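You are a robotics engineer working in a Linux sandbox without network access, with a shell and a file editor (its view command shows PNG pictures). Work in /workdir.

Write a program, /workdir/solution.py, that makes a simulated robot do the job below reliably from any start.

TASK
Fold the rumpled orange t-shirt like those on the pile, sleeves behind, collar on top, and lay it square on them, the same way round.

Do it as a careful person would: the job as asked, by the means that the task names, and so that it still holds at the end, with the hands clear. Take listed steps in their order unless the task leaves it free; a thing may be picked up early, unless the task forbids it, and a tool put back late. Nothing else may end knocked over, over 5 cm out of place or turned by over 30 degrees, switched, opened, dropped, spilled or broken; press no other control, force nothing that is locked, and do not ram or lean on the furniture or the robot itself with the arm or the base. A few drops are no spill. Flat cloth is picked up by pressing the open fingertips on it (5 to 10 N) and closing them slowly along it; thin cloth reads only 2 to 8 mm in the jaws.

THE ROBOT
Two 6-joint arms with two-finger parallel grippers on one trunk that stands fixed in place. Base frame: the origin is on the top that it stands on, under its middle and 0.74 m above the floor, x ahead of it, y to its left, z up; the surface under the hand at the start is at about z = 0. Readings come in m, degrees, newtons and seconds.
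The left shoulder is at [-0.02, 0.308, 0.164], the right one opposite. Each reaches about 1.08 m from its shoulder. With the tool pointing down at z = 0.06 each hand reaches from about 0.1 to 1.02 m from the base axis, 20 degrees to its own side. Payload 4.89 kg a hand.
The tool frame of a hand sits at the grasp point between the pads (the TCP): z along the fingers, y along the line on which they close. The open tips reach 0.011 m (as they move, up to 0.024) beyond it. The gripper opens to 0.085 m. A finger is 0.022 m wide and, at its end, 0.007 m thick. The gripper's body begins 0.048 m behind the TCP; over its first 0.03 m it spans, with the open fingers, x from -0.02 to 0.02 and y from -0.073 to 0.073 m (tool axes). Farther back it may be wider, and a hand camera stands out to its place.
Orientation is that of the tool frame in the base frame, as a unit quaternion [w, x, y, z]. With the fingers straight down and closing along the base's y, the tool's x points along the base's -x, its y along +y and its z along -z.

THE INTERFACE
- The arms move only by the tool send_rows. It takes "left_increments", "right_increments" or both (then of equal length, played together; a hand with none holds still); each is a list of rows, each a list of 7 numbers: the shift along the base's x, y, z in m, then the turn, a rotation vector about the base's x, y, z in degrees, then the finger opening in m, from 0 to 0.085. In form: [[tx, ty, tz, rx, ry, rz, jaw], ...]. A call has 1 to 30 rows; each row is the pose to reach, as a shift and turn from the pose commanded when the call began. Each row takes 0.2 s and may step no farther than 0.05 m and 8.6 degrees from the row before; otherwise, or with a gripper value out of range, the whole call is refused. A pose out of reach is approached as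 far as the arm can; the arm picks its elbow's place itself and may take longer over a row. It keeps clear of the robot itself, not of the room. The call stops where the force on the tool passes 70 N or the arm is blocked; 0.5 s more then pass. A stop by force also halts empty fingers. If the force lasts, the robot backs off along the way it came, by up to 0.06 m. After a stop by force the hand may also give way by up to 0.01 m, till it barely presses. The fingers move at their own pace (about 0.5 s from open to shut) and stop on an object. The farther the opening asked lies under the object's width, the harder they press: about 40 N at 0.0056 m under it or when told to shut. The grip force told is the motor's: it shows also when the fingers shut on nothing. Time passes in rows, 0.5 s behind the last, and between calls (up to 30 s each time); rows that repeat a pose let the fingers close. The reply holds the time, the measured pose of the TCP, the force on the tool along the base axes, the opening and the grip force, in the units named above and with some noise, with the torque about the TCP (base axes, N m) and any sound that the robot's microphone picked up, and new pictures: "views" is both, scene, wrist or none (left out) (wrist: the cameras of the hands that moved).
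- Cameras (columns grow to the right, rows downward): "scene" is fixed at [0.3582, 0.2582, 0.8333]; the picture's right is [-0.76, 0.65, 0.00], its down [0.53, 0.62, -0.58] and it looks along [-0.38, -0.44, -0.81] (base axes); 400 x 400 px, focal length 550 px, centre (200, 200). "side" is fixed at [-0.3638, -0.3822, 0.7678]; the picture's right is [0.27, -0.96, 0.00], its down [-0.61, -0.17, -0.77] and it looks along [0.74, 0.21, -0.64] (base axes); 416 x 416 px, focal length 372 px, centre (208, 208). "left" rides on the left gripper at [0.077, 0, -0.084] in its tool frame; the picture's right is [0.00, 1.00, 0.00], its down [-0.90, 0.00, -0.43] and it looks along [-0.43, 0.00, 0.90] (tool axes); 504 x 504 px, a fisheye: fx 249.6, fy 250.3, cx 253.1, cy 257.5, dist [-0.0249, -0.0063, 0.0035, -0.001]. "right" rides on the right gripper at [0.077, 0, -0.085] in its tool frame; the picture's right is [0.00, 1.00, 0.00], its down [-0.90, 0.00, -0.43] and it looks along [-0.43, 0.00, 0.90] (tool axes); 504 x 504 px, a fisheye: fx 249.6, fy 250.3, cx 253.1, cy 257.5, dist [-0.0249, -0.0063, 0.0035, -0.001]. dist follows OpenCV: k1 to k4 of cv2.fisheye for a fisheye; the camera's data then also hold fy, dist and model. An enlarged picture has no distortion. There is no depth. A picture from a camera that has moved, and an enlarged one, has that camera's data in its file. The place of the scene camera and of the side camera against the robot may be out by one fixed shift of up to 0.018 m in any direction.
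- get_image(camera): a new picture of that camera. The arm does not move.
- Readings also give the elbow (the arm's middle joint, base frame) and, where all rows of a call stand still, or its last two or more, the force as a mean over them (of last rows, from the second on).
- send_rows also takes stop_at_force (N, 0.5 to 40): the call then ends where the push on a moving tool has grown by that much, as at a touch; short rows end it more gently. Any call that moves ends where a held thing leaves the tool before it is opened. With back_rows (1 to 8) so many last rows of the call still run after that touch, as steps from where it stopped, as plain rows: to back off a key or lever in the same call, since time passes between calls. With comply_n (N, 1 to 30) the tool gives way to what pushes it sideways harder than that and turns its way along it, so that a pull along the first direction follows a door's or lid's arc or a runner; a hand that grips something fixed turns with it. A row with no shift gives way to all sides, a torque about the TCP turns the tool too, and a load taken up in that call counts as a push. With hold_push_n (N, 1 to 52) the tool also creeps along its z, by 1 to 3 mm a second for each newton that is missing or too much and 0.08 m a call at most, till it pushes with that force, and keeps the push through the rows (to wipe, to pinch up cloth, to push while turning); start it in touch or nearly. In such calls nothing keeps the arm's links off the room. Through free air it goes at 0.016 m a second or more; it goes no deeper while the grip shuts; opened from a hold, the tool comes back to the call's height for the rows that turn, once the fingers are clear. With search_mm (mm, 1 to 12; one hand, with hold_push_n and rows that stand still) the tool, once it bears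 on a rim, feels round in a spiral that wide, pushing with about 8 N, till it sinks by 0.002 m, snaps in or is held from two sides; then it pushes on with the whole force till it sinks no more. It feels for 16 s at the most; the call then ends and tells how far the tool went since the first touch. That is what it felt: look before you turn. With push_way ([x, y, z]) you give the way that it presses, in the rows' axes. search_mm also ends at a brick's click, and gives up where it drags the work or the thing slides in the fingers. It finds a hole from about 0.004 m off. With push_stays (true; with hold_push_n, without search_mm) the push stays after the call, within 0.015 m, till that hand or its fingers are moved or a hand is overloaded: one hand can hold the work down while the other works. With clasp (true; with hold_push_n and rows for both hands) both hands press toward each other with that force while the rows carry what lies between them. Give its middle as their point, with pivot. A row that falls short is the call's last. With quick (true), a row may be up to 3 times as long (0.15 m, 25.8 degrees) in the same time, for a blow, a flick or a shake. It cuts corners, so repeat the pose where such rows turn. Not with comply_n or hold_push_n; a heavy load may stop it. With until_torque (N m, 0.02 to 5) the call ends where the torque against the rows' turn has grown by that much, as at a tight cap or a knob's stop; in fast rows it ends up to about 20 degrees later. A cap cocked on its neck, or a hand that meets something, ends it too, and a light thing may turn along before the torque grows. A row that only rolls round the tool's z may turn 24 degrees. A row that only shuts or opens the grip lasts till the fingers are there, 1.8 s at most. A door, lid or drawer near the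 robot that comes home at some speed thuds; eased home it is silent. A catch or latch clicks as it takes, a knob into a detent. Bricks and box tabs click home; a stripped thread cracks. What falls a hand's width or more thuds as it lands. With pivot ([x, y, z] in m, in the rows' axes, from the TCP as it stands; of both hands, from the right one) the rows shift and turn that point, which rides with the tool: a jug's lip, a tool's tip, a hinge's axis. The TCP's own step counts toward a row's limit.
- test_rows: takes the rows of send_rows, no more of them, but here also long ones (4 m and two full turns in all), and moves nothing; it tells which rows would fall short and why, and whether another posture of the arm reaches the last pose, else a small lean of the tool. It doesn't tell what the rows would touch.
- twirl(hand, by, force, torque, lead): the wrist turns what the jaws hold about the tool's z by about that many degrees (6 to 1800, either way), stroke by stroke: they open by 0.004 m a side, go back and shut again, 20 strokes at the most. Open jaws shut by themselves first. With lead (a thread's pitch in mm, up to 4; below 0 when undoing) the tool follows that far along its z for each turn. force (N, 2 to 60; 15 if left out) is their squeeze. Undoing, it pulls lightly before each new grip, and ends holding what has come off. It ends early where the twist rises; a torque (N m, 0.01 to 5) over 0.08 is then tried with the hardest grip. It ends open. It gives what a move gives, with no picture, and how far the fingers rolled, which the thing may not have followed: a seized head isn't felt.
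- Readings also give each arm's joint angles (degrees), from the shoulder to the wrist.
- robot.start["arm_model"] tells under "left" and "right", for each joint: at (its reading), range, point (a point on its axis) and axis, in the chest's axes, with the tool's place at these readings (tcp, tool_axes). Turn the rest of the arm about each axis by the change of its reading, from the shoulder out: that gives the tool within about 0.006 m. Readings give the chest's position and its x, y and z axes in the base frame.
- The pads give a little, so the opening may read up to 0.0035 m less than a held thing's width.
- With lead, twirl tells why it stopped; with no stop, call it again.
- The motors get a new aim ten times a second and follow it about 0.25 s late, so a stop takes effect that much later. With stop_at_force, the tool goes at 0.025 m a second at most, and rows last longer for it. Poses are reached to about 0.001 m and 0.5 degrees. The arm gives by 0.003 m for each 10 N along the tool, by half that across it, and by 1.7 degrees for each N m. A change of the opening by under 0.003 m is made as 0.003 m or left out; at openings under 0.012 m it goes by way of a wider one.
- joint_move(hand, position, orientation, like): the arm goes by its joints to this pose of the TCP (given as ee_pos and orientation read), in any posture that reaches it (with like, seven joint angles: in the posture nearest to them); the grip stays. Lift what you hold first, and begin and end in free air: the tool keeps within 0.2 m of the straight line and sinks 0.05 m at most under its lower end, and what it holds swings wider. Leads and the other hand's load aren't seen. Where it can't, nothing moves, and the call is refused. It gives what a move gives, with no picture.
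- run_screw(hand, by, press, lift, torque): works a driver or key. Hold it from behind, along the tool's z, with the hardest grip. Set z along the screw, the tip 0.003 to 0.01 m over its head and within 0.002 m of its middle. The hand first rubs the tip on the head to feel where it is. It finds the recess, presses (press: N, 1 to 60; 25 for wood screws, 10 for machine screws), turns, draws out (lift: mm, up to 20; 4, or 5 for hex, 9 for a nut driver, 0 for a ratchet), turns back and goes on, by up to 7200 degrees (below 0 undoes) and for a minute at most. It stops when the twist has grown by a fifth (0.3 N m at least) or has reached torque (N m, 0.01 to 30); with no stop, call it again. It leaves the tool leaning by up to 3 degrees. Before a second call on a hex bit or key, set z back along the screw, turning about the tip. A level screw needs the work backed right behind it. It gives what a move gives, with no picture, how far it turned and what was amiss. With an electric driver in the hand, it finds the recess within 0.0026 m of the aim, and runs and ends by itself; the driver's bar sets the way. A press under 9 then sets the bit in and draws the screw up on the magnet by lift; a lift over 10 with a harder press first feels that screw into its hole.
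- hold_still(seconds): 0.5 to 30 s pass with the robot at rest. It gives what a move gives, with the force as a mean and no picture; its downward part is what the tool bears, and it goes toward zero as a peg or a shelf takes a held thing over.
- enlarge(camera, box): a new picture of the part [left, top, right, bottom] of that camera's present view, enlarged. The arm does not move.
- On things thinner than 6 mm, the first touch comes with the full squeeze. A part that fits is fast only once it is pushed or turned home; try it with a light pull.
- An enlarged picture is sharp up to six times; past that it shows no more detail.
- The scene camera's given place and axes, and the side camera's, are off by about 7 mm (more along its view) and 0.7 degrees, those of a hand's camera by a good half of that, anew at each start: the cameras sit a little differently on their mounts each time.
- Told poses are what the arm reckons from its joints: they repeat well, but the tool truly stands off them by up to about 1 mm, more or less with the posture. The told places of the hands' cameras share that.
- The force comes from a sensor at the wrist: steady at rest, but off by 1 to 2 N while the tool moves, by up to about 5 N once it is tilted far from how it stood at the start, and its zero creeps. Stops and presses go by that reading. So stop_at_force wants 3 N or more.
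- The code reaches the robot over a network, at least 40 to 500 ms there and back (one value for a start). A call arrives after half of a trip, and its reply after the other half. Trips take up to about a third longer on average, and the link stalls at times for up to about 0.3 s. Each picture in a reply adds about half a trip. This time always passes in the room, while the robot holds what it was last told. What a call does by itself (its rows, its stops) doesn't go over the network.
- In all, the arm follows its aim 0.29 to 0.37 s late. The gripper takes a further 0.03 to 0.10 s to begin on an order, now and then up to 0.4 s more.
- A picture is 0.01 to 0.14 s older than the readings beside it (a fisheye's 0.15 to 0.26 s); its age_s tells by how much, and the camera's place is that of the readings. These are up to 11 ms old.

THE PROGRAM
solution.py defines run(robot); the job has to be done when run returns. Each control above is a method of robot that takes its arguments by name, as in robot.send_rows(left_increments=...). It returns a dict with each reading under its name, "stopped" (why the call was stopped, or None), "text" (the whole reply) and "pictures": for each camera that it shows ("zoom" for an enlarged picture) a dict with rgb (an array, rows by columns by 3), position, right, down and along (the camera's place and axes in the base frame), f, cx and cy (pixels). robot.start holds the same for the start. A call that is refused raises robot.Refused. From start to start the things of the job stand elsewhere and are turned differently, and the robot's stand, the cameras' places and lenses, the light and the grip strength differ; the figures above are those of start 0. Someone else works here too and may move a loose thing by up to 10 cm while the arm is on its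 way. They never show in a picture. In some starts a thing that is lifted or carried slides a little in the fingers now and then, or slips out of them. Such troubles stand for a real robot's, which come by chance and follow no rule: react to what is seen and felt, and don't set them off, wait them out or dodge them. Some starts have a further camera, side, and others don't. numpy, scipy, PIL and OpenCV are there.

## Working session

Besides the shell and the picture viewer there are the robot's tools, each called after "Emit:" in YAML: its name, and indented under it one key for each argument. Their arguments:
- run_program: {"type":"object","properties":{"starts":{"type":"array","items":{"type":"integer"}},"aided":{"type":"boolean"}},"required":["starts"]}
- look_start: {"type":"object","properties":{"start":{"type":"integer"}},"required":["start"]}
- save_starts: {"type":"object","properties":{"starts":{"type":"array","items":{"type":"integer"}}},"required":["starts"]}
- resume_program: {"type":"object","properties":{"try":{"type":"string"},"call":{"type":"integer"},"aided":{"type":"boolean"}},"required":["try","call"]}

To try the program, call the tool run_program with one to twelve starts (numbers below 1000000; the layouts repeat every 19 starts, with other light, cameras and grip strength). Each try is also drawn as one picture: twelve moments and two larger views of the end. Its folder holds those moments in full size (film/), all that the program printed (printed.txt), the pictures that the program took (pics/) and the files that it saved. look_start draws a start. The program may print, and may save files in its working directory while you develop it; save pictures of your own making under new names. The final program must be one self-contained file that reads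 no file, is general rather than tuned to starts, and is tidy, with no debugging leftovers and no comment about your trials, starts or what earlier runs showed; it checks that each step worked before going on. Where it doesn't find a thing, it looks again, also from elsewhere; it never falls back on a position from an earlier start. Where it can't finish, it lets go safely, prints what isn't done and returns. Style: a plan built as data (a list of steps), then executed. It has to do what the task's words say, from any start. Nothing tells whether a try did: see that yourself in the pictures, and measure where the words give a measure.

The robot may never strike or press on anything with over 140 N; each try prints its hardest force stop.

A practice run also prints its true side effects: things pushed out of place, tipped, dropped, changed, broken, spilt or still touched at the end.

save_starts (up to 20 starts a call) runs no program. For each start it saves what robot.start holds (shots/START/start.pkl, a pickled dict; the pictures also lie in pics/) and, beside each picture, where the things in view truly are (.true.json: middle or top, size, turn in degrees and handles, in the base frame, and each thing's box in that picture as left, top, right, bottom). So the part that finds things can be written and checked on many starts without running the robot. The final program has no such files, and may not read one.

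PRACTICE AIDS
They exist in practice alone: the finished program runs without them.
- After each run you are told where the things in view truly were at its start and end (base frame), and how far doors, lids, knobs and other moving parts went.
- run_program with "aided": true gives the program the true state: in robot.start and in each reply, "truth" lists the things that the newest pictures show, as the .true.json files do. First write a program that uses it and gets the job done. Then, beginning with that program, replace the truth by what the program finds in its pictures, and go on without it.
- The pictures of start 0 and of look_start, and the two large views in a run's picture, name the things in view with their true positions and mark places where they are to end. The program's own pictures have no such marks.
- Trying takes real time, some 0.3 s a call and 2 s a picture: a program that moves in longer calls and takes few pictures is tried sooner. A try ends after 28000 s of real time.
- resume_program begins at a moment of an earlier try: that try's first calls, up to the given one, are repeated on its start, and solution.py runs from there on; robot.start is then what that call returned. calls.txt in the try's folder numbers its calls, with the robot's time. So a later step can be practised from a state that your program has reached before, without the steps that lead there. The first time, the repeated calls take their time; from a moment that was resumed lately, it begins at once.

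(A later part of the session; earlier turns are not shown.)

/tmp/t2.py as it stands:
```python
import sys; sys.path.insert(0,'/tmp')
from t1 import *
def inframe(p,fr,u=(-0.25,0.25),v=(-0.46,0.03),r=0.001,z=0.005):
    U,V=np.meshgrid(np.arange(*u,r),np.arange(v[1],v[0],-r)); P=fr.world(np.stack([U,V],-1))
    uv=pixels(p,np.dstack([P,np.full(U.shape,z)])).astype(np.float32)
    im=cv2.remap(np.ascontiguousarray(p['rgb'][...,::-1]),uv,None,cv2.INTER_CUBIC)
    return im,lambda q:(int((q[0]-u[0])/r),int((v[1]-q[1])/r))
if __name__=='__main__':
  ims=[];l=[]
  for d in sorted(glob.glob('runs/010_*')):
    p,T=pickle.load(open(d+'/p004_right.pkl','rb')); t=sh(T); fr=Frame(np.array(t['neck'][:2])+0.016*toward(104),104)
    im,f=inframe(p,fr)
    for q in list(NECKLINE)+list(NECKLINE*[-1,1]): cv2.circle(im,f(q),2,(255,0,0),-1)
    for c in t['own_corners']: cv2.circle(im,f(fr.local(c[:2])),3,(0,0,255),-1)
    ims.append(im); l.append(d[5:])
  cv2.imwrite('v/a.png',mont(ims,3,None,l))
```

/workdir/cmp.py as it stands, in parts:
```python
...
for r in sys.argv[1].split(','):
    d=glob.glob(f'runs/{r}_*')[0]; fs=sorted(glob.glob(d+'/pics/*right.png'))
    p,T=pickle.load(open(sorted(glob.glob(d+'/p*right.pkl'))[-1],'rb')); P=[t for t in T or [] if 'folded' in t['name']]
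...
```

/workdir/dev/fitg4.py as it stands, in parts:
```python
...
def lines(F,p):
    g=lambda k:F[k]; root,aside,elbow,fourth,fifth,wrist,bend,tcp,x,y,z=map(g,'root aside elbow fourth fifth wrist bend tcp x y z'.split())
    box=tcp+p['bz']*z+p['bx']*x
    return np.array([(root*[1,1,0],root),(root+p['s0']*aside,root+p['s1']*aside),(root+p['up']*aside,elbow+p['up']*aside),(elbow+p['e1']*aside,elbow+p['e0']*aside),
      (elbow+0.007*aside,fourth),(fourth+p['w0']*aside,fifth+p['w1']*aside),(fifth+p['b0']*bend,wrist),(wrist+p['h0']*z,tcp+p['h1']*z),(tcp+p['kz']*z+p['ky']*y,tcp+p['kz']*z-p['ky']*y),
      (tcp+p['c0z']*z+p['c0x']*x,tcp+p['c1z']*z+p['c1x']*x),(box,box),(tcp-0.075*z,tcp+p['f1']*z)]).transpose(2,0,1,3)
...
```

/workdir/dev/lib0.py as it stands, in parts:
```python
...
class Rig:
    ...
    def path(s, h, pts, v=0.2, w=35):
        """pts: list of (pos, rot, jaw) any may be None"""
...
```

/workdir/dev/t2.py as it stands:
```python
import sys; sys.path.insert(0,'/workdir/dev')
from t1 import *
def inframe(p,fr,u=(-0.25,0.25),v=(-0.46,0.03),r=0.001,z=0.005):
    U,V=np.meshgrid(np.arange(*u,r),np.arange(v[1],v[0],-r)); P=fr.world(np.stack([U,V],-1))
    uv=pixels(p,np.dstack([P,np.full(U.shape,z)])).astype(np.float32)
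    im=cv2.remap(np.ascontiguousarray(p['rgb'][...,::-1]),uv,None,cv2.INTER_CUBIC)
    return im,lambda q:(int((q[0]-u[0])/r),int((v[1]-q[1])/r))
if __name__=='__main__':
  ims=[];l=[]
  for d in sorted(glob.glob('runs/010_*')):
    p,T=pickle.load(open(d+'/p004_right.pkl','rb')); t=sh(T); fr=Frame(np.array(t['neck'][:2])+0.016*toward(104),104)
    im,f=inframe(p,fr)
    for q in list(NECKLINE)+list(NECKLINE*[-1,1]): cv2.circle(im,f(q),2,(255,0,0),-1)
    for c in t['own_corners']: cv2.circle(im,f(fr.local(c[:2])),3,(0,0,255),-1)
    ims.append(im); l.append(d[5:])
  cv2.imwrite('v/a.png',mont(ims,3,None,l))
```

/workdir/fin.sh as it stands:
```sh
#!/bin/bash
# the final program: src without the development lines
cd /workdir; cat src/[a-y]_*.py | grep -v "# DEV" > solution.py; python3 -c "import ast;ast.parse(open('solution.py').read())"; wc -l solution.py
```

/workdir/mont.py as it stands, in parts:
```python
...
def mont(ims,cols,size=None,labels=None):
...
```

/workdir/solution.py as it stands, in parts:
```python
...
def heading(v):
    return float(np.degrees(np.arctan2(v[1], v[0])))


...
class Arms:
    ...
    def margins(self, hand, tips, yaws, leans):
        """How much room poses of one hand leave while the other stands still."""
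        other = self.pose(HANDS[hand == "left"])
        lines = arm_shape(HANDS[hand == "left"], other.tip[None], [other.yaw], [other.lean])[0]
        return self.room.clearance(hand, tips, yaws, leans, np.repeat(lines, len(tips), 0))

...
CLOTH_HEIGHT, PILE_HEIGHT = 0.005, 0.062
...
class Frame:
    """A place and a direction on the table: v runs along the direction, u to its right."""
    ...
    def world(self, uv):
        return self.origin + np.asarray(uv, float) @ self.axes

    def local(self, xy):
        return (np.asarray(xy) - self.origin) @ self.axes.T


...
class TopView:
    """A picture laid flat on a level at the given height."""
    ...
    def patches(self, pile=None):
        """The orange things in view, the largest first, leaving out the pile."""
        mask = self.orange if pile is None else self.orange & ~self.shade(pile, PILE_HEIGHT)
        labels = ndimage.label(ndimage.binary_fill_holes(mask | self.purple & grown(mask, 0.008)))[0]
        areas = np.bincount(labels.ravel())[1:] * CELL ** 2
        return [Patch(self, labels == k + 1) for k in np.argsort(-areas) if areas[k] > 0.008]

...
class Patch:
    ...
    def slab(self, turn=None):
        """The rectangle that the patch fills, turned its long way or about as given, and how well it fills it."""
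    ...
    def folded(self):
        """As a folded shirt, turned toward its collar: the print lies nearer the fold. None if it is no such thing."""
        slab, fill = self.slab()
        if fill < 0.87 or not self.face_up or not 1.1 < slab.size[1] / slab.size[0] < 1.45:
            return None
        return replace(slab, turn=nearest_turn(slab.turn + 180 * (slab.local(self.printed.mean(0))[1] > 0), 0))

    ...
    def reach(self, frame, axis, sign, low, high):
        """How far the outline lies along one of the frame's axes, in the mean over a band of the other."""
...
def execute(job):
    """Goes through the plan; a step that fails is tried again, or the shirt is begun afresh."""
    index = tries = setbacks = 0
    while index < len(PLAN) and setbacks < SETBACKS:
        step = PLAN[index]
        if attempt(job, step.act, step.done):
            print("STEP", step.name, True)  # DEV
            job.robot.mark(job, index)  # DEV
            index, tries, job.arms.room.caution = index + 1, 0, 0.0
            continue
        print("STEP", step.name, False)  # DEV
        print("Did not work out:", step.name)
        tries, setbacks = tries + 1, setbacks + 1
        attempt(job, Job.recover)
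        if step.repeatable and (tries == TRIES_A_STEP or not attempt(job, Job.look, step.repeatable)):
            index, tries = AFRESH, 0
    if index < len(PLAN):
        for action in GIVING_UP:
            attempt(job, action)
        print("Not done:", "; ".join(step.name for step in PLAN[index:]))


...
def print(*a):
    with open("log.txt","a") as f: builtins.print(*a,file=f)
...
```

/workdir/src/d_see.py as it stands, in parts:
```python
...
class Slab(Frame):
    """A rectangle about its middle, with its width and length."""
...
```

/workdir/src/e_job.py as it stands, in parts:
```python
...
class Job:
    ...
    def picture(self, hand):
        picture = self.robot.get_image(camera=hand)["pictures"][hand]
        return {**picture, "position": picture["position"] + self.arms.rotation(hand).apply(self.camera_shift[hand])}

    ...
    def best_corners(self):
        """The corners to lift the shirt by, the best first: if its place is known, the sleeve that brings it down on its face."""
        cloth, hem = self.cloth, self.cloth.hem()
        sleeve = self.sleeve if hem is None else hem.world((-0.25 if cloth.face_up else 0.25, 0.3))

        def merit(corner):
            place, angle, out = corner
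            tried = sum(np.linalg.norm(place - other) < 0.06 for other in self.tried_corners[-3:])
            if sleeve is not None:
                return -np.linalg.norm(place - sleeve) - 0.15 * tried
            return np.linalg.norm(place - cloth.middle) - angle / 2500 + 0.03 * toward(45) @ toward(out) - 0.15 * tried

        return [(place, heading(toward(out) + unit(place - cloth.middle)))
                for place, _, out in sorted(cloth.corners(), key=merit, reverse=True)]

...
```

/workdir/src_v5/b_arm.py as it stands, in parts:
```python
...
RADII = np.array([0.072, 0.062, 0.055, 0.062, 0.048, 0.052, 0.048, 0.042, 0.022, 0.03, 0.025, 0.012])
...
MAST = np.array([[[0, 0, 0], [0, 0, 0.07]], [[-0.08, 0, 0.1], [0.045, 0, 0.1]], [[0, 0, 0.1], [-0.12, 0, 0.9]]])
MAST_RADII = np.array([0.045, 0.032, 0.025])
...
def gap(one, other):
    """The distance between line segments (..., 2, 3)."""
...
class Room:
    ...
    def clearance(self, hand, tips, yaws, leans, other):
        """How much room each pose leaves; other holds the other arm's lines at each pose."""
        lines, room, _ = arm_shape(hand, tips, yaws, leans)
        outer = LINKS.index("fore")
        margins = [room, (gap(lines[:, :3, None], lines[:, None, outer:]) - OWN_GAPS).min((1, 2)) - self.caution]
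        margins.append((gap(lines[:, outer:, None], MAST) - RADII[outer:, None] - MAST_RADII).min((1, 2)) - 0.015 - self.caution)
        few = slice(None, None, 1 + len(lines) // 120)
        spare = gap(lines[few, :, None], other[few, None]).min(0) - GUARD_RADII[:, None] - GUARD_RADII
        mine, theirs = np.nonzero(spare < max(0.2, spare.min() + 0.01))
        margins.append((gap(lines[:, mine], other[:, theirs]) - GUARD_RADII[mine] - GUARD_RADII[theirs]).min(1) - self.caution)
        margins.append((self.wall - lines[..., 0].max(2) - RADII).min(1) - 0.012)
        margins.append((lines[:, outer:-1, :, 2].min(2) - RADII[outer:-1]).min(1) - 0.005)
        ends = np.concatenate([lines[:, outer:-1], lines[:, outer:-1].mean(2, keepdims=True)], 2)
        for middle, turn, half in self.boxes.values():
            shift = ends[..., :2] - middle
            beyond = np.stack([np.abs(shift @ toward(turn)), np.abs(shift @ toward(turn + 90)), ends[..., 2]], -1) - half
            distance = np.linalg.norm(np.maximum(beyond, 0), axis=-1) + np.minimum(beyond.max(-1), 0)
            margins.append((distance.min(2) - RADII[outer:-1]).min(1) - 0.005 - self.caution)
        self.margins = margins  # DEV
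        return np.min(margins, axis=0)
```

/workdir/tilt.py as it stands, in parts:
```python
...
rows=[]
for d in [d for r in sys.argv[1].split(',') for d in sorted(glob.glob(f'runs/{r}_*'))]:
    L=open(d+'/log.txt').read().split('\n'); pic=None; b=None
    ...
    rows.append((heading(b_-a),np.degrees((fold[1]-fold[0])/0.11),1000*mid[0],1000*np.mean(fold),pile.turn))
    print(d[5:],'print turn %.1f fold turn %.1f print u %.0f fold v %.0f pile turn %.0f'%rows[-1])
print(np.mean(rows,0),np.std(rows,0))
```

```bash
cd /workdir; python3 - <<'E'
p='src/e_job.py'; s=open(p).read()
a='"""The corners to lift the shirt by, the best first: if its place is known, the sleeve that brings it down on its face."""'
assert a in s
open(p,'w').write(s.replace(a,'"""The corners to lift the shirt by, the best first: where known, the sleeve that brings it down on its face."""'))
p='src/b_arm.py'; s=open(p).read()
a='''        margins.append((gap(lines[:, outer:, None], MAST) - RADII[outer:, None] - MAST_RADII).min((1, 2)) - 0.015 - self.caution)
'''
assert a in s
open(p,'w').write(s.replace(a,'''        to_mast = gap(lines[:, outer:, None], MAST) - RADII[outer:, None] - MAST_RADII
        margins.append(to_mast.min((1, 2)) - 0.015 - self.caution)
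'''))
E
cat > ev.py <<'E'
"""ev.py RUN [starts]: from the pictures alone: the shirt just laid, in the bare pile's frame, and at the very end"""
import sys,re; sys.path.insert(0,'/workdir/dev')
from t2 import *
def load(f):
    p=json.load(open(f[:-3]+'json')); p={k:np.array(v) if isinstance(v,list) else v for k,v in p.items()}; p['rgb']=cv2.imread(f)[...,::-1]; return p
only=sys.argv[2].split(',') if len(sys.argv)>2 else None
ims=[];l=[]
for d in [d for r in sys.argv[1].split(',') for d in sorted(glob.glob(f'runs/{r}_*')) if not only or d.split('start')[1] in only]:
    P=[load(f) for f in sorted(glob.glob(d+'/pics/*right.png'),key=lambda f:int(os.path.basename(f).split('_')[0]))]
    k=max(i for i,p in enumerate(P) if p['position'][2]>0.43)
    near=lambda p,z:min(TopView(p,z).patches(),key=lambda q:np.linalg.norm(q.middle-p['position'][:2]))
    try:
        i=max(i for i in range(k) if P[i]['position'][2]<0.43); pile=near(P[i],PILE_HEIGHT).folded(); q=near(P[k+1],0.077)
        uv=pile.local(q.outline); pr=pile.local(q.printed); mid=pr.mean(0); sl=q.slab(pile.turn)[0]
        bulge=max((s*uv[:,a]).max()-s*q.reach(pile,a,s,-0.06,0.06) for a in (0,1) for s in (-1,1))
        print(d[5:],'pile %.3f x %.3f shirt %.3f x %.3f'%(*pile.size,*sl.size),'edges off (mm)',[round(1000*(s*q.reach(pile,a,s,-0.05,0.05)-pile.size[a]/2)) for a in (0,1) for s in (-1,1)],'farthest',np.round(1000*(np.abs(uv).max(0)-pile.size/2)).astype(int),'bulge %.0f'%(1000*bulge),'print turn %.1f'%heading(pr[pr[:,0]>mid[0]].mean(0)-pr[pr[:,0]<mid[0]].mean(0)),'|',open(d+'/printed.txt').read().count('Did not'),'setbacks')
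        last=near(P[-1],0.077).slab(pile.turn)[0]; last=Frame(last.world(sl.local(pile.origin)),last.turn+pile.turn-sl.turn)
        for p,fr in ((P[k+1],pile),(P[-1],last)):
            im,f=inframe(p,fr,(-0.125,0.125),(-0.135,0.135),0.001,0.077); cv2.rectangle(im,f((-0.0945,0.1145)),f((0.0945,-0.1145)),(255,255,255),1); ims.append(im); l.append(d[14:])
    except Exception as e: print(d,'no evaluation',repr(e))
cv2.imwrite('v/a.png',mont(ims,6,None,l))
E
python3 ev.py 036 171,182; ./mk.sh e19; python3 /tmp/f.py 3 | grep '^==\|Error\|Setback'; ./fin.sh; cp solution.py /tmp/final_a.py; cp -r src src_v6
```

```text
036_start171 pile 0.179 x 0.210 shirt 0.190 x 0.224 edges off (mm) [1, 7, 4, 10] farthest [11 12] bulge 4 print turn -1.1 | 0 setbacks
036_start182 pile 0.176 x 0.209 shirt 0.190 x 0.225 edges off (mm) [1, 3, 12, 2] farthest [12 18] bulge 14 print turn 6.2 | 0 setbacks
== 3 t=233
1262 solution.py
```

Emit:
run_program:
  starts: [183,184,185,186,187,188,189,190,191,192,193,194]

```text
start 183: the program ran to its end; ended at 250 s after 97 calls; force stops 0; side effects: none; picture: runs/039_start183/film.png
truly, at the start (base frame, m): orange t-shirt middle [0.181, -0.136, 0.026], its own corners (two of the hem, then the upper outer ends) [[0.189, -0.119, 0.001], [0.13, -0.151, 0.001], [0.093, -0.172, 0.005], [0.257, -0.073, 0.001]], the middle of its top edge [0.066, -0.133, 0.001], 24% lying open; yellow plug middle [0.164, 0.022, 0.008], turned -90.0 degrees; folded orange t-shirt middle [0.074, -0.666, 0.052], turned -83.0 degrees; folded orange t-shirt middle [0.086, -0.662, 0.031], turned -82.0 degrees; yellow plug middle [0.164, 0.13, 0.008], turned -90.0 degrees; yellow lead middle [0.13, 0.076, 0.003]
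truly, at the end (base frame, m): orange t-shirt middle [0.068, -0.679, 0.077], its own corners (two of the hem, then the upper outer ends) [[0.148, -0.626, 0.066], [0.152, -0.688, 0.072], [0.117, -0.718, 0.081], [0.083, -0.656, 0.074]], the middle of its top edge [0.185, -0.684, 0.063], 27% lying open; yellow plug middle [0.164, 0.13, 0.008], turned -90.0 degrees; white plug middle [0.166, 0.174, 0.008], turned -90.0 degrees; folded orange t-shirt middle [0.072, -0.673, 0.052], turned -84.0 degrees; yellow plug middle [0.164, 0.022, 0.008], turned -90.0 degrees; folded orange t-shirt middle [0.084, -0.669, 0.031], turned -83.0 degrees; yellow lead middle [0.13, 0.076, 0.003]; wiring chart middle [0.497, 0.38, 0.133], turned -90.0 degrees; folded orange t-shirt middle [0.081, -0.667, 0.01], turned -83.0 degrees; white plug middle [0.166, 0.282, 0.008], turned -90.0 degrees; white lead middle [0.13, 0.229, 0.003]

start 184: the program ran to its end; ended at 277 s after 93 calls; force stops 0; side effects: none; picture: runs/039_start184/film.png
truly, at the start (base frame, m): orange t-shirt middle [0.267, -0.086, 0.026], its own corners (two of the hem, then the upper outer ends) [[0.272, -0.068, 0.001], [0.217, -0.105, 0.001], [0.182, -0.129, 0.005], [0.336, -0.015, 0.001]], the middle of its top edge [0.152, -0.094, 0.001], 24% lying open; yellow plug middle [0.214, 0.072, 0.008], turned -90.0 degrees; folded orange t-shirt middle [0.159, -0.631, 0.052], turned -98.0 degrees; folded orange t-shirt middle [0.169, -0.64, 0.031], turned -97.0 degrees; folded orange t-shirt middle [0.163, -0.636, 0.01], turned -100.0 degrees; yellow plug middle [0.214, 0.18, 0.008], turned -90.0 degrees; yellow lead middle [0.18, 0.126, 0.003]
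truly, at the end (base frame, m): orange t-shirt middle [0.152, -0.631, 0.077], its own corners (two of the hem, then the upper outer ends) [[0.225, -0.59, 0.071], [0.231, -0.699, 0.066], [0.16, -0.696, 0.078], [0.169, -0.599, 0.084]], the middle of its top edge [0.261, -0.645, 0.064], 28% lying open; folded orange t-shirt middle [0.16, -0.634, 0.052], turned -99.0 degrees; folded orange t-shirt middle [0.169, -0.643, 0.031], turned -98.0 degrees; yellow plug middle [0.214, 0.072, 0.008], turned -90.0 degrees; yellow plug middle [0.214, 0.18, 0.008], turned -90.0 degrees; white plug middle [0.216, 0.224, 0.008], turned -90.0 degrees; folded orange t-shirt middle [0.165, -0.642, 0.01], turned -99.0 degrees; yellow lead middle [0.18, 0.126, 0.003]; white lead middle [0.18, 0.279, 0.003]; white plug middle [0.216, 0.332, 0.008], turned -90.0 degrees; wiring chart middle [0.547, 0.43, 0.133], turned -90.0 degrees

start 185: the program ran to its end; ended at 275 s after 96 calls; force stops 0; side effects: none; picture: runs/039_start185/film.png
truly, at the start (base frame, m): orange t-shirt middle [0.109, -0.175, 0.026], its own corners (two of the hem, then the upper outer ends) [[0.114, -0.157, 0.001], [0.059, -0.194, 0.001], [0.024, -0.218, 0.005], [0.179, -0.105, 0.001]], the middle of its top edge [-0.006, -0.181, 0.001], 24% lying open; folded orange t-shirt middle [0.143, -0.638, 0.052], turned -86.0 degrees; folded orange t-shirt middle [0.156, -0.635, 0.031], turned -85.0 degrees; folded orange t-shirt middle [0.15, -0.632, 0.01], turned -87.0 degrees; yellow plug middle [0.164, 0.022, 0.008], turned -90.0 degrees; yellow plug middle [0.164, 0.13, 0.008], turned -90.0 degrees; wiring chart middle [0.497, 0.38, 0.133], turned -90.0 degrees
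truly, at the end (base frame, m): orange t-shirt middle [0.135, -0.65, 0.077], its own corners (two of the hem, then the upper outer ends) [[0.206, -0.598, 0.074], [0.222, -0.677, 0.07], [0.188, -0.702, 0.083], [0.16, -0.578, 0.083]], the middle of its top edge [0.252, -0.649, 0.064], 27% lying open; folded orange t-shirt middle [0.142, -0.648, 0.052], turned -85.0 degrees; folded orange t-shirt middle [0.155, -0.645, 0.031], turned -85.0 degrees; folded orange t-shirt middle [0.153, -0.644, 0.01], turned -85.0 degrees; yellow plug middle [0.164, 0.13, 0.008], turned -90.0 degrees; white plug middle [0.166, 0.174, 0.008], turned -90.0 degrees; yellow plug middle [0.164, 0.022, 0.008], turned -90.0 degrees; yellow lead middle [0.13, 0.076, 0.003]; wiring chart middle [0.497, 0.38, 0.133], turned -90.0 degrees; white plug middle [0.166, 0.282, 0.008], turned -90.0 degrees; white lead middle [0.13, 0.229, 0.003]

start 186: the program ran to its end; ended at 459 s after 197 calls; force stops 0; side effects: none; picture: runs/039_start186/film.png
truly, at the start (base frame, m): orange t-shirt middle [0.164, -0.159, 0.026], its own corners (two of the hem, then the upper outer ends) [[0.175, -0.144, 0.001], [0.11, -0.16, 0.001], [0.069, -0.17, 0.005], [0.253, -0.117, 0.001]], the middle of its top edge [0.053, -0.125, 0.001], 24% lying open; folded orange t-shirt middle [0.194, -0.648, 0.052], turned -69.0 degrees; folded orange t-shirt middle [0.204, -0.649, 0.031], turned -67.0 degrees; folded orange t-shirt middle [0.197, -0.644, 0.01], turned -70.0 degrees; yellow plug middle [0.214, 0.072, 0.008], turned -90.0 degrees; yellow lead middle [0.18, 0.126, 0.003]; yellow plug middle [0.214, 0.18, 0.008], turned -90.0 degrees
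truly, at the end (base frame, m): orange t-shirt middle [0.18, -0.645, 0.078], its own corners (two of the hem, then the upper outer ends) [[0.24, -0.574, 0.07], [0.276, -0.69, 0.073], [0.239, -0.693, 0.087], [0.182, -0.578, 0.081]], the middle of its top edge [0.285, -0.596, 0.064], 27% lying open; folded orange t-shirt middle [0.19, -0.645, 0.052], turned -68.0 degrees; folded orange t-shirt middle [0.201, -0.645, 0.031], turned -68.0 degrees; folded orange t-shirt middle [0.198, -0.643, 0.01], turned -69.0 degrees; yellow plug middle [0.214, 0.072, 0.008], turned -90.0 degrees; yellow plug middle [0.214, 0.18, 0.008], turned -90.0 degrees; white plug middle [0.216, 0.224, 0.008], turned -90.0 degrees; yellow lead middle [0.18, 0.126, 0.003]; white lead middle [0.18, 0.279, 0.003]; white plug middle [0.216, 0.332, 0.008], turned -90.0 degrees; wiring chart middle [0.547, 0.43, 0.133], turned -90.0 degrees
Did not work out: fold the near side in
Did not work out: spread it face down

start 187: the program ran to its end; ended at 241 s after 96 calls; force stops 0; side effects: none; picture: runs/039_start187/film.png
truly, at the start (base frame, m): orange t-shirt middle [0.24, -0.134, 0.026], its own corners (two of the hem, then the upper outer ends) [[0.252, -0.119, 0.001], [0.187, -0.135, 0.001], [0.146, -0.145, 0.005], [0.33, -0.092, 0.001]], the middle of its top edge [0.13, -0.101, 0.001], 24% lying open; folded orange t-shirt middle [0.226, -0.602, 0.052], turned -71.0 degrees; folded orange t-shirt middle [0.237, -0.601, 0.031], turned -70.0 degrees; folded orange t-shirt middle [0.23, -0.596, 0.01], turned -73.0 degrees; yellow plug middle [0.214, 0.072, 0.008], turned -90.0 degrees; yellow plug middle [0.214, 0.18, 0.008], turned -90.0 degrees; yellow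 lead middle [0.18, 0.126, 0.003]
truly, at the end (base frame, m): orange t-shirt middle [0.216, -0.6, 0.076], its own corners (two of the hem, then the upper outer ends) [[0.275, -0.513, 0.065], [0.315, -0.638, 0.072], [0.278, -0.636, 0.08], [0.217, -0.548, 0.077]], the middle of its top edge [0.318, -0.546, 0.064], 29% lying open; folded orange t-shirt middle [0.227, -0.608, 0.052], turned -70.0 degrees; folded orange t-shirt middle [0.238, -0.606, 0.031], turned -69.0 degrees; folded orange t-shirt middle [0.235, -0.603, 0.01], turned -70.0 degrees; yellow plug middle [0.214, 0.072, 0.008], turned -90.0 degrees; yellow plug middle [0.214, 0.18, 0.008], turned -90.0 degrees; white plug middle [0.217, 0.224, 0.008], turned -90.0 degrees; yellow lead middle [0.18, 0.126, 0.003]; white lead middle [0.18, 0.279, 0.003]; white plug middle [0.217, 0.332, 0.008], turned -90.0 degrees; wiring chart middle [0.547, 0.43, 0.133], turned -90.0 degrees

start 188: the program ran to its end; ended at 265 s after 110 calls; force stops 0; side effects: none; picture: runs/039_start188/film.png
truly, at the start (base frame, m): orange t-shirt middle [0.263, -0.092, 0.026], its own corners (two of the hem, then the upper outer ends) [[0.267, -0.073, 0.001], [0.215, -0.115, 0.001], [0.182, -0.141, 0.005], [0.327, -0.016, 0.001]], the middle of its top edge [0.149, -0.107, 0.001], 24% lying open; folded orange t-shirt middle [0.157, -0.645, 0.052], turned -91.0 degrees; folded orange t-shirt middle [0.169, -0.647, 0.031], turned -90.0 degrees
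truly, at the end (base frame, m): orange t-shirt middle [0.149, -0.653, 0.078], its own corners (two of the hem, then the upper outer ends) [[0.245, -0.578, 0.067], [0.23, -0.701, 0.064], [0.156, -0.716, 0.072], [0.152, -0.623, 0.078]], the middle of its top edge [0.256, -0.653, 0.064], 27% lying open; folded orange t-shirt middle [0.158, -0.653, 0.052], turned -91.0 degrees; folded orange t-shirt middle [0.169, -0.654, 0.031], turned -90.0 degrees; yellow plug middle [0.214, 0.072, 0.008], turned -90.0 degrees; yellow plug middle [0.214, 0.18, 0.008], turned -90.0 degrees; folded orange t-shirt middle [0.164, -0.653, 0.01], turned -90.0 degrees; white plug middle [0.217, 0.224, 0.008], turned -90.0 degrees; yellow lead middle [0.18, 0.126, 0.003]; white lead middle [0.18, 0.279, 0.003]; white plug middle [0.217, 0.332, 0.008], turned -90.0 degrees; wiring chart middle [0.547, 0.43, 0.133], turned -90.0 degrees

start 189: the program ran to its end; ended at 235 s after 95 calls; force stops 0; side effects: none; picture: runs/039_start189/film.png
truly, at the start (base frame, m): orange t-shirt middle [0.093, -0.188, 0.026], its own corners (two of the hem, then the upper outer ends) [[0.102, -0.172, 0.001], [0.04, -0.197, 0.001], [0.001, -0.213, 0.005], [0.176, -0.134, 0.001]], the middle of its top edge [-0.021, -0.171, 0.001], 24% lying open; folded orange t-shirt middle [0.135, -0.694, 0.052], turned -81.0 degrees; folded orange t-shirt middle [0.147, -0.689, 0.031], turned -80.0 degrees; folded orange t-shirt middle [0.14, -0.684, 0.01], turned -83.0 degrees; yellow plug middle [0.164, 0.022, 0.008], turned -90.0 degrees; yellow plug middle [0.164, 0.13, 0.008], turned -90.0 degrees
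truly, at the end (base frame, m): orange t-shirt middle [0.127, -0.701, 0.078], its own corners (two of the hem, then the upper outer ends) [[0.202, -0.614, 0.064], [0.207, -0.72, 0.081], [0.161, -0.75, 0.073], [0.126, -0.664, 0.077]], the middle of its top edge [0.232, -0.665, 0.064], 26% lying open; folded orange t-shirt middle [0.135, -0.701, 0.052], turned -81.0 degrees; folded orange t-shirt middle [0.147, -0.696, 0.031], turned -80.0 degrees; folded orange t-shirt middle [0.145, -0.695, 0.01], turned -80.0 degrees; yellow plug middle [0.164, 0.13, 0.008], turned -90.0 degrees; white plug middle [0.166, 0.174, 0.008], turned -90.0 degrees; yellow plug middle [0.164, 0.022, 0.008], turned -90.0 degrees; yellow lead middle [0.13, 0.076, 0.003]; wiring chart middle [0.497, 0.38, 0.133], turned -90.0 degrees; white plug middle [0.166, 0.282, 0.008], turned -90.0 degrees; white lead middle [0.13, 0.229, 0.003]

start 190: the program ran to its end; ended at 233 s after 95 calls; force stops 0; side effects: none; picture: runs/039_start190/film.png
truly, at the start (base frame, m): orange t-shirt middle [0.213, -0.163, 0.026], its own corners (two of the hem, then the upper outer ends) [[0.222, -0.146, 0.001], [0.16, -0.173, 0.001], [0.122, -0.189, 0.005], [0.295, -0.107, 0.001]], the middle of its top edge [0.099, -0.148, 0.001], 24% lying open; yellow plug middle [0.164, 0.022, 0.008], turned -90.0 degrees; yellow plug middle [0.164, 0.13, 0.008], turned -90.0 degrees; yellow lead middle [0.13, 0.076, 0.003]; folded orange t-shirt middle [0.121, -0.683, 0.052], turned -106.0 degrees; folded orange t-shirt middle [0.129, -0.691, 0.031], turned -105.0 degrees; white plug middle [0.167, 0.174, 0.008], turned -90.0 degrees
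truly, at the end (base frame, m): orange t-shirt middle [0.111, -0.687, 0.077], its own corners (two of the hem, then the upper outer ends) [[0.204, -0.671, 0.068], [0.183, -0.754, 0.068], [0.139, -0.765, 0.08], [0.131, -0.679, 0.083]], the middle of its top edge [0.225, -0.705, 0.064], 26% lying open; folded orange t-shirt middle [0.117, -0.69, 0.052], turned -106.0 degrees; folded orange t-shirt middle [0.125, -0.697, 0.031], turned -105.0 degrees; folded orange t-shirt middle [0.124, -0.697, 0.01], turned -105.0 degrees; yellow plug middle [0.164, 0.13, 0.008], turned -90.0 degrees; white plug middle [0.167, 0.174, 0.008], turned -90.0 degrees; yellow plug middle [0.164, 0.022, 0.008], turned -90.0 degrees; yellow lead middle [0.13, 0.076, 0.003]; wiring chart middle [0.497, 0.38, 0.133], turned -90.0 degrees; white plug middle [0.167, 0.282, 0.008], turned -90.0 degrees; white lead middle [0.13, 0.229, 0.003]

start 191: the program ran to its end; ended at 232 s after 92 calls; force stops 0; side effects: none; picture: runs/039_start191/film.png
truly, at the start (base frame, m): orange t-shirt middle [0.15, -0.148, 0.026], its own corners (two of the hem, then the upper outer ends) [[0.162, -0.133, 0.001], [0.096, -0.146, 0.001], [0.055, -0.154, 0.005], [0.241, -0.11, 0.001]], the middle of its top edge [0.041, -0.109, 0.001], 24% lying open; folded orange t-shirt middle [0.153, -0.624, 0.052], turned -79.0 degrees; folded orange t-shirt middle [0.165, -0.619, 0.031], turned -78.0 degrees; yellow plug middle [0.164, 0.022, 0.008], turned -90.0 degrees; folded orange t-shirt middle [0.158, -0.615, 0.01], turned -80.0 degrees; yellow plug middle [0.164, 0.13, 0.008], turned -90.0 degrees
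truly, at the end (base frame, m): orange t-shirt middle [0.146, -0.626, 0.078], its own corners (two of the hem, then the upper outer ends) [[0.216, -0.525, 0.067], [0.237, -0.662, 0.067], [0.188, -0.695, 0.078], [0.155, -0.591, 0.076]], the middle of its top edge [0.26, -0.617, 0.064], 29% lying open; folded orange t-shirt middle [0.151, -0.623, 0.052], turned -79.0 degrees; folded orange t-shirt middle [0.164, -0.616, 0.031], turned -78.0 degrees; folded orange t-shirt middle [0.161, -0.614, 0.01], turned -79.0 degrees; yellow plug middle [0.164, 0.13, 0.008], turned -90.0 degrees; white plug middle [0.166, 0.174, 0.008], turned -90.0 degrees; yellow plug middle [0.164, 0.022, 0.008], turned -90.0 degrees; yellow lead middle [0.13, 0.076, 0.003]; wiring chart middle [0.497, 0.38, 0.133], turned -90.0 degrees; white plug middle [0.166, 0.282, 0.008], turned -90.0 degrees; white lead middle [0.13, 0.229, 0.003]

start 192: the program ran to its end; ended at 300 s after 104 calls; force stops 0; side effects: none; picture: runs/039_start192/film.png
truly, at the start (base frame, m): orange t-shirt middle [0.255, -0.074, 0.026], its own corners (two of the hem, then the upper outer ends) [[0.261, -0.056, 0.001], [0.204, -0.091, 0.001], [0.168, -0.113, 0.005], [0.327, -0.006, 0.001]], the middle of its top edge [0.14, -0.076, 0.001], 24% lying open; yellow plug middle [0.214, 0.072, 0.008], turned -90.0 degrees; yellow plug middle [0.214, 0.18, 0.008], turned -90.0 degrees; yellow lead middle [0.18, 0.126, 0.003]
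truly, at the end (base frame, m): orange t-shirt middle [0.135, -0.645, 0.077], its own corners (two of the hem, then the upper outer ends) [[0.214, -0.558, 0.077], [0.245, -0.693, 0.068], [0.168, -0.69, 0.075], [0.114, -0.606, 0.082]], the middle of its top edge [0.239, -0.606, 0.064], 28% lying open; folded orange t-shirt middle [0.146, -0.651, 0.052], turned -75.0 degrees; yellow plug middle [0.214, 0.072, 0.008], turned -90.0 degrees; yellow plug middle [0.214, 0.18, 0.008], turned -90.0 degrees; folded orange t-shirt middle [0.157, -0.647, 0.031], turned -74.0 degrees; white plug middle [0.217, 0.224, 0.008], turned -90.0 degrees; folded orange t-shirt middle [0.153, -0.645, 0.01], turned -75.0 degrees; yellow lead middle [0.18, 0.126, 0.003]; white lead middle [0.18, 0.279, 0.003]; white plug middle [0.217, 0.332, 0.008], turned -90.0 degrees; wiring chart middle [0.547, 0.43, 0.133], turned -90.0 degrees

start 193: the program ran to its end; ended at 238 s after 97 calls; force stops 0; side effects: none; picture: runs/039_start193/film.png
truly, at the start (base frame, m): orange t-shirt middle [0.122, -0.167, 0.026], its own corners (two of the hem, then the upper outer ends) [[0.125, -0.148, 0.001], [0.076, -0.193, 0.001], [0.045, -0.222, 0.005], [0.181, -0.087, 0.001]], the middle of its top edge [0.01, -0.191, 0.001], 24% lying open; folded orange t-shirt middle [0.17, -0.738, 0.052], turned -104.0 degrees; folded orange t-shirt middle [0.179, -0.747, 0.031], turned -103.0 degrees; folded orange t-shirt middle [0.174, -0.739, 0.01], turned -105.0 degrees; yellow plug middle [0.164, -0.028, 0.008], turned -90.0 degrees; yellow plug middle [0.164, 0.08, 0.008], turned -90.0 degrees; white plug middle [0.166, 0.124, 0.008], turned -90.0 degrees; yellow lead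 middle [0.13, 0.026, 0.003]; wiring chart middle [0.497, 0.33, 0.133], turned -90.0 degrees
truly, at the end (base frame, m): orange t-shirt middle [0.164, -0.746, 0.077], its own corners (two of the hem, then the upper outer ends) [[0.254, -0.734, 0.067], [0.234, -0.803, 0.07], [0.191, -0.807, 0.09], [0.168, -0.743, 0.082]], the middle of its top edge [0.278, -0.768, 0.064], 26% lying open; folded orange t-shirt middle [0.17, -0.745, 0.052], turned -101.0 degrees; folded orange t-shirt middle [0.18, -0.753, 0.031], turned -101.0 degrees; folded orange t-shirt middle [0.176, -0.751, 0.01], turned -102.0 degrees; wiring chart middle [0.497, 0.33, 0.133], turned -90.0 degrees; white plug middle [0.166, 0.124, 0.008], turned -90.0 degrees; yellow plug middle [0.164, 0.08, 0.008], turned -90.0 degrees; white plug middle [0.166, 0.232, 0.008], turned -90.0 degrees; white lead middle [0.13, 0.179, 0.003]; yellow plug middle [0.164, -0.028, 0.008], turned -90.0 degrees; yellow lead middle [0.13, 0.026, 0.003]

start 194: the program ran to its end; ended at 264 s after 113 calls; force stops 0; side effects: none; picture: runs/039_start194/film.png
truly, at the start (base frame, m): orange t-shirt middle [0.215, -0.12, 0.026], its own corners (two of the hem, then the upper outer ends) [[0.223, -0.103, 0.001], [0.164, -0.135, 0.001], [0.127, -0.155, 0.005], [0.292, -0.057, 0.001]], the middle of its top edge [0.1, -0.116, 0.001], 24% lying open; yellow plug middle [0.164, 0.022, 0.008], turned -90.0 degrees; yellow plug middle [0.164, 0.13, 0.008], turned -90.0 degrees; folded orange t-shirt middle [0.109, -0.682, 0.052], turned -88.0 degrees; yellow lead middle [0.13, 0.076, 0.003]
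truly, at the end (base frame, m): orange t-shirt middle [0.1, -0.695, 0.076], its own corners (two of the hem, then the upper outer ends) [[0.191, -0.638, 0.068], [0.177, -0.736, 0.078], [0.147, -0.761, 0.073], [0.114, -0.658, 0.078]], the middle of its top edge [0.211, -0.686, 0.064], 28% lying open; folded orange t-shirt middle [0.111, -0.697, 0.052], turned -89.0 degrees; folded orange t-shirt middle [0.124, -0.696, 0.031], turned -88.0 degrees; yellow plug middle [0.164, 0.13, 0.008], turned -90.0 degrees; folded orange t-shirt middle [0.12, -0.695, 0.01], turned -89.0 degrees; white plug middle [0.167, 0.174, 0.008], turned -90.0 degrees; yellow plug middle [0.164, 0.022, 0.008], turned -90.0 degrees; yellow lead middle [0.13, 0.076, 0.003]; wiring chart middle [0.497, 0.38, 0.133], turned -90.0 degrees; white plug middle [0.167, 0.282, 0.008], turned -90.0 degrees; white lead middle [0.13, 0.229, 0.003]
```

```bash
cd /workdir; python3 ev.py 039
```

```text
039_start183 pile 0.172 x 0.204 shirt 0.177 x 0.216 edges off (mm) [-4, 1, 1, 8] farthest [10 17] bulge 9 print turn -6.1 | 0 setbacks
039_start184 pile 0.172 x 0.204 shirt 0.186 x 0.208 edges off (mm) [7, 6, 3, -3] farthest [12 10] bulge 12 print turn 0.4 | 0 setbacks
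039_start185 pile 0.175 x 0.208 shirt 0.179 x 0.221 edges off (mm) [1, 1, 6, 5] farthest [ 5 14] bulge 8 print turn -1.7 | 0 setbacks
039_start186 pile 0.173 x 0.205 shirt 0.177 x 0.214 edges off (mm) [5, -4, 2, 4] farthest [ 7 11] bulge 9 print turn -1.1 | 2 setbacks
039_start187 pile 0.176 x 0.209 shirt 0.197 x 0.223 edges off (mm) [14, 4, 7, 7] farthest [23 16] bulge 9 print turn 5.6 | 0 setbacks
039_start188 pile 0.173 x 0.207 shirt 0.185 x 0.213 edges off (mm) [6, 5, 1, -4] farthest [ 9 10] bulge 11 print turn 0.7 | 0 setbacks
039_start189 pile 0.175 x 0.207 shirt 0.180 x 0.213 edges off (mm) [3, 0, 2, 1] farthest [ 9 13] bulge 12 print turn 8.7 | 0 setbacks
039_start190 pile 0.173 x 0.205 shirt 0.176 x 0.215 edges off (mm) [-1, -5, 3, 2] farthest [ 9 14] bulge 10 print turn 6.5 | 0 setbacks
039_start191 pile 0.177 x 0.209 shirt 0.195 x 0.221 edges off (mm) [10, 5, 4, 4] farthest [13 15] bulge 10 print turn -3.2 | 0 setbacks
039_start192 pile 0.173 x 0.205 shirt 0.193 x 0.210 edges off (mm) [12, -1, 2, -1] farthest [17 11] bulge 12 print turn 3.5 | 0 setbacks
039_start193 pile 0.172 x 0.204 shirt 0.172 x 0.216 edges off (mm) [-3, -3, 3, 5] farthest [ 3 15] bulge 9 print turn -1.7 | 0 setbacks
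039_start194 pile 0.178 x 0.211 shirt 0.187 x 0.221 edges off (mm) [4, 2, 8, -4] farthest [8 9] bulge 10 print turn 0.8 | 0 setbacks
```

View /workdir/v/a.png

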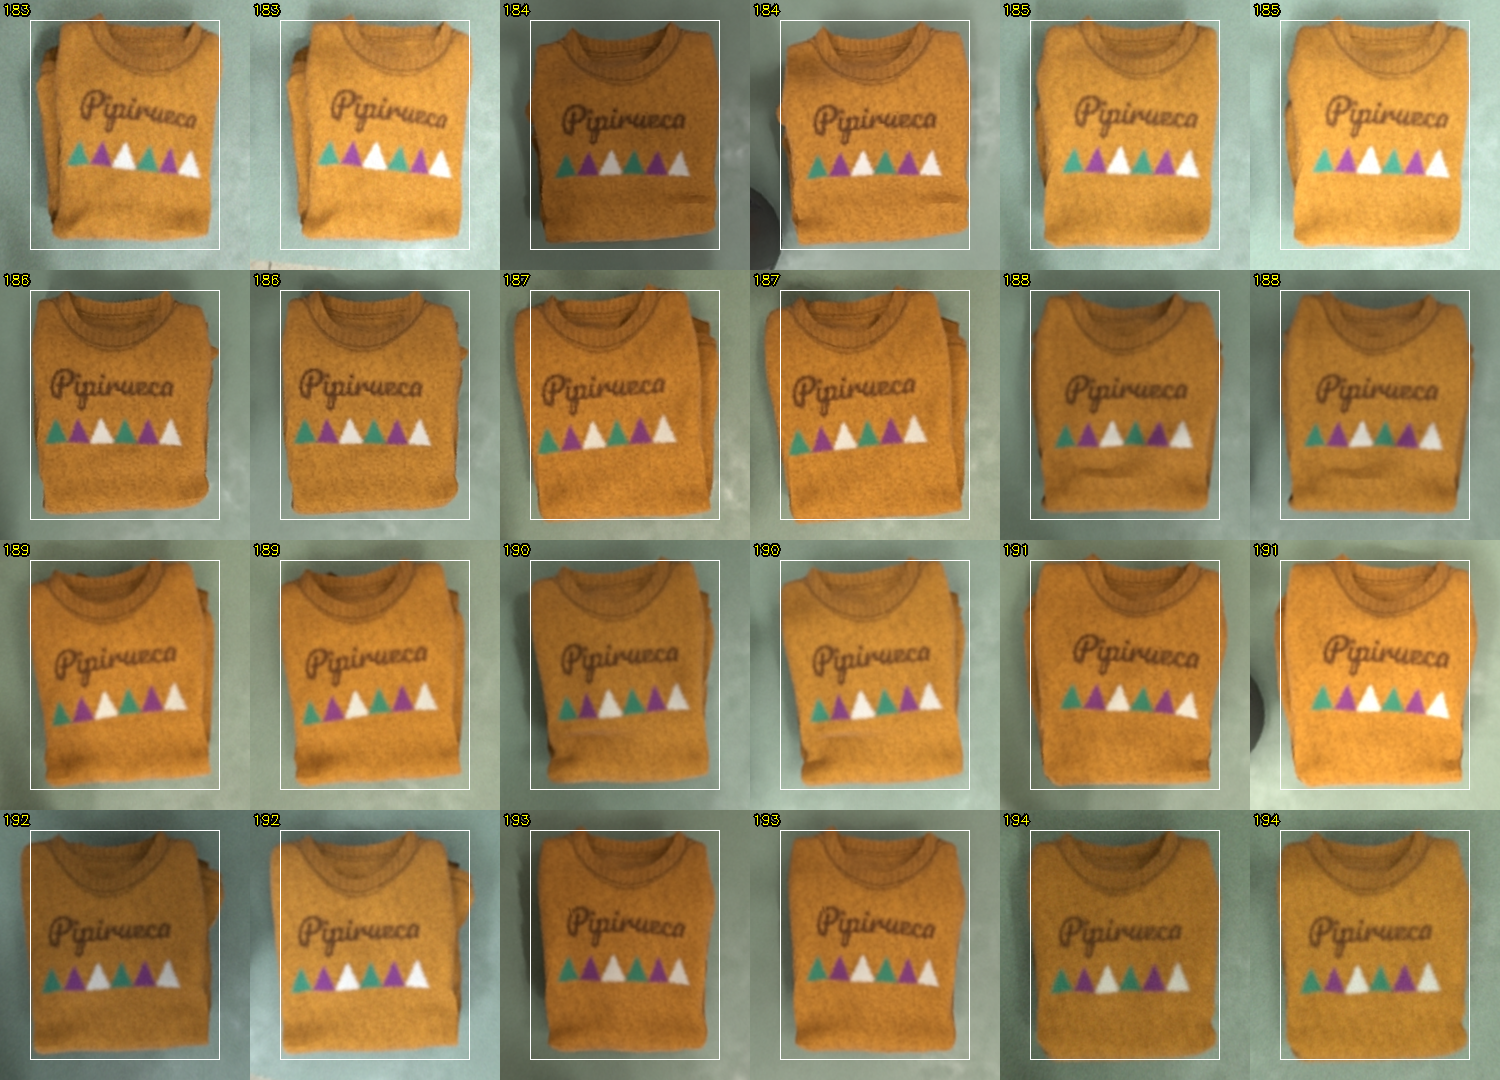

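```bash
cd /workdir; cat > reg.py <<'E'
import sys,re; sys.path.insert(0,'/workdir/dev')
from t2 import *
def load(f):
    p=json.load(open(f[:-3]+'json')); p={k:np.array(v) if isinstance(v,list) else v for k,v in p.items()}; p['rgb']=cv2.imread(f)[...,::-1]; return p
ims=[];l=[];R=[]
for d in [d for r in sys.argv[1].split(',') for d in sorted(glob.glob(f'runs/{r}_*'))]:
    fs=sorted(glob.glob(d+'/pics/*right.png'),key=lambda f:int(os.path.basename(f).split('_')[0])); J=[json.load(open(f[:-3]+'json')) for f in fs]
    hi=[p['position'][2]>0.43 for p in J]
    near=lambda p,z:min(TopView(p,z).patches(),key=lambda q:np.linalg.norm(q.middle-p['position'][:2]))
    ks=[k for k in range(8,len(J)-1) if hi[k] and not hi[k-1] and not hi[k+1]]
    k=ks[0]; P=[load(f) for f in fs[k-1:k+2]]
    pile=near(P[0],PILE_HEIGHT).folded(); c=near(P[1],0.005); q=near(P[2],0.077)
    pr=pile.local(q.printed); mid=pr.mean(0); turn=heading(pr[pr[:,0]>mid[0]].mean(0)-pr[pr[:,0]<mid[0]].mean(0))
    slab,_=c.slab(103); low,high=(np.mean([c.reach(slab,0,s,v-0.02,v+0.02) for s in (-1,1)]) for v in (-0.06,0.06))
    pk=Slab(slab.world(((low+high)/2,0)),slab.turn-np.degrees((high-low)/0.12),slab.size); L=pk.size[1]; uv=[]
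    for s in (-1,1):
        u=c.reach(pk,0,s,0.015-L/2,0.045-L/2)-s*0.018; uv.append((u,c.reach(pk,1,-1,u-s*0.006-0.01,u-s*0.006+0.01)))
    ob=heading(np.subtract(uv[1],uv[0])); o=pk.local(c.outline); pts=[o[s*o[:,0]>0.02] for s in (-1,1)]; pts=[p[p[:,1]>p[:,1].max()-0.003].mean(0) for p in pts]
    ct=heading(pts[1]-pts[0]); calls=int(os.path.basename(fs[k+1]).split('_')[0])-int(os.path.basename(fs[k]).split('_')[0])
    R.append((turn,ob,ct,ob-ct,calls,pile.turn,1000*(uv[1][0]-uv[0][0]))); print(d[5:],'print turn %5.1f oblique %5.1f collar %5.1f diff %5.1f calls %d pile %3.0f span %.0f'%R[-1])
    if '039' in d:
        im,f=inframe(P[1],pk,(-0.125,0.125),(-0.135,0.135),0.001,0.012); ims.append(im); l.append(d[14:]+' %.1f'%turn)
print(np.corrcoef(np.array(R).T)[0])
if ims: cv2.imwrite('v/a.png',mont(ims,6,None,l))
E
python3 reg.py 035,036,039
```

```text
035_start152 print turn   5.0 oblique   2.4 collar   5.7 diff  -3.3 calls 10 pile -13 span 139
035_start153 print turn   2.5 oblique  -0.2 collar   0.3 diff  -0.5 calls 10 pile  15 span 148
035_start154 print turn   0.0 oblique  -0.2 collar   1.1 diff  -1.3 calls 10 pile  18 span 152
035_start155 print turn   1.1 oblique  -3.4 collar  -3.2 diff  -0.2 calls 10 pile  -9 span 131
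035_start157 print turn   3.8 oblique  -1.3 collar  -2.0 diff   0.7 calls 10 pile -12 span 130
035_start159 print turn  -0.3 oblique  -0.1 collar  -2.2 diff   2.1 calls 10 pile   0 span 145
035_start160 print turn   0.5 oblique   0.5 collar  -1.9 diff   2.5 calls 10 pile  14 span 156
035_start163 print turn   2.1 oblique  -1.6 collar  -1.4 diff  -0.2 calls 11 pile  22 span 144
035_start165 print turn   9.4 oblique  -0.2 collar   0.6 diff  -0.8 calls 3 pile  -7 span 142
035_start166 print turn  -4.7 oblique  -1.9 collar  -1.1 diff  -0.8 calls 10 pile   9 span 133
035_start167 print turn   5.4 oblique  -0.8 collar   0.9 diff  -1.6 calls 11 pile  24 span 153
035_start168 print turn  -0.2 oblique  -0.1 collar  -0.0 diff  -0.1 calls 10 pile  21 span 146
036_start171 print turn  -1.1 oblique  -3.5 collar  -3.9 diff   0.4 calls 14 pile -14 span 142
036_start172 print turn   2.8 oblique  -4.6 collar  -4.7 diff   0.1 calls 10 pile  14 span 141
036_start173 print turn   3.2 oblique  -3.2 collar  -3.0 diff  -0.2 calls 10 pile  19 span 144
036_start174 print turn   3.3 oblique  -1.6 collar  -2.6 diff   0.9 calls 11 pile -10 span 134
036_start175 print turn  -3.6 oblique  -4.4 collar  -4.5 diff   0.1 calls 9 pile   4 span 139
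036_start176 print turn   4.0 oblique  -2.1 collar  -2.4 diff   0.3 calls 10 pile -12 span 137
036_start177 print turn  -0.1 oblique   0.3 collar   0.8 diff  -0.5 calls 10 pile  11 span 138
036_start178 print turn   5.4 oblique  -3.0 collar  -3.3 diff   0.3 calls 10 pile   4 span 142
036_start179 print turn   1.1 oblique   0.9 collar  -0.2 diff   1.1 calls 9 pile  13 span 157
036_start180 print turn  -0.8 oblique  -3.4 collar  -4.1 diff   0.7 calls 10 pile  13 span 137
036_start181 print turn   0.6 oblique  -2.7 collar  -3.3 diff   0.7 calls 10 pile  22 span 126
036_start182 print turn   6.2 oblique   0.2 collar  -0.0 diff   0.2 calls 11 pile  25 span 141
039_start183 print turn  -6.1 oblique  -3.2 collar  -3.2 diff  -0.1 calls 10 pile   8 span 131
039_start184 print turn   0.4 oblique  -0.7 collar  -0.4 diff  -0.3 calls 10 pile  -6 span 151
039_start185 print turn  -1.7 oblique  -2.4 collar  -0.9 diff  -1.5 calls 10 pile   8 span 138
039_start186 print turn  -1.1 oblique   1.9 collar   2.4 diff  -0.5 calls 9 pile  24 span 142
039_start187 print turn   5.6 oblique   1.8 collar  -1.2 diff   3.0 calls 11 pile  23 span 148
039_start188 print turn   0.7 oblique  -0.4 collar  -1.5 diff   1.1 calls 10 pile   1 span 145
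039_start189 print turn   8.7 oblique  -0.0 collar  -1.5 diff   1.5 calls 11 pile  12 span 139
039_start190 print turn   6.5 oblique  -1.5 collar  -1.5 diff  -0.1 calls 10 pile -13 span 136
039_start191 print turn  -3.2 oblique  -1.1 collar   0.5 diff  -1.6 calls 11 pile  14 span 140
039_start192 print turn   3.5 oblique  -0.5 collar   0.8 diff  -1.2 calls 10 pile  18 span 146
039_start193 print turn  -1.7 oblique  -1.3 collar   1.5 diff  -2.8 calls 10 pile -10 span 132
039_start194 print turn   0.8 oblique  -1.4 collar  -0.3 diff  -1.1 calls 10 pile   4 span 148
[ 1.     0.301  0.158  0.139 -0.222 -0.069  0.164]
```

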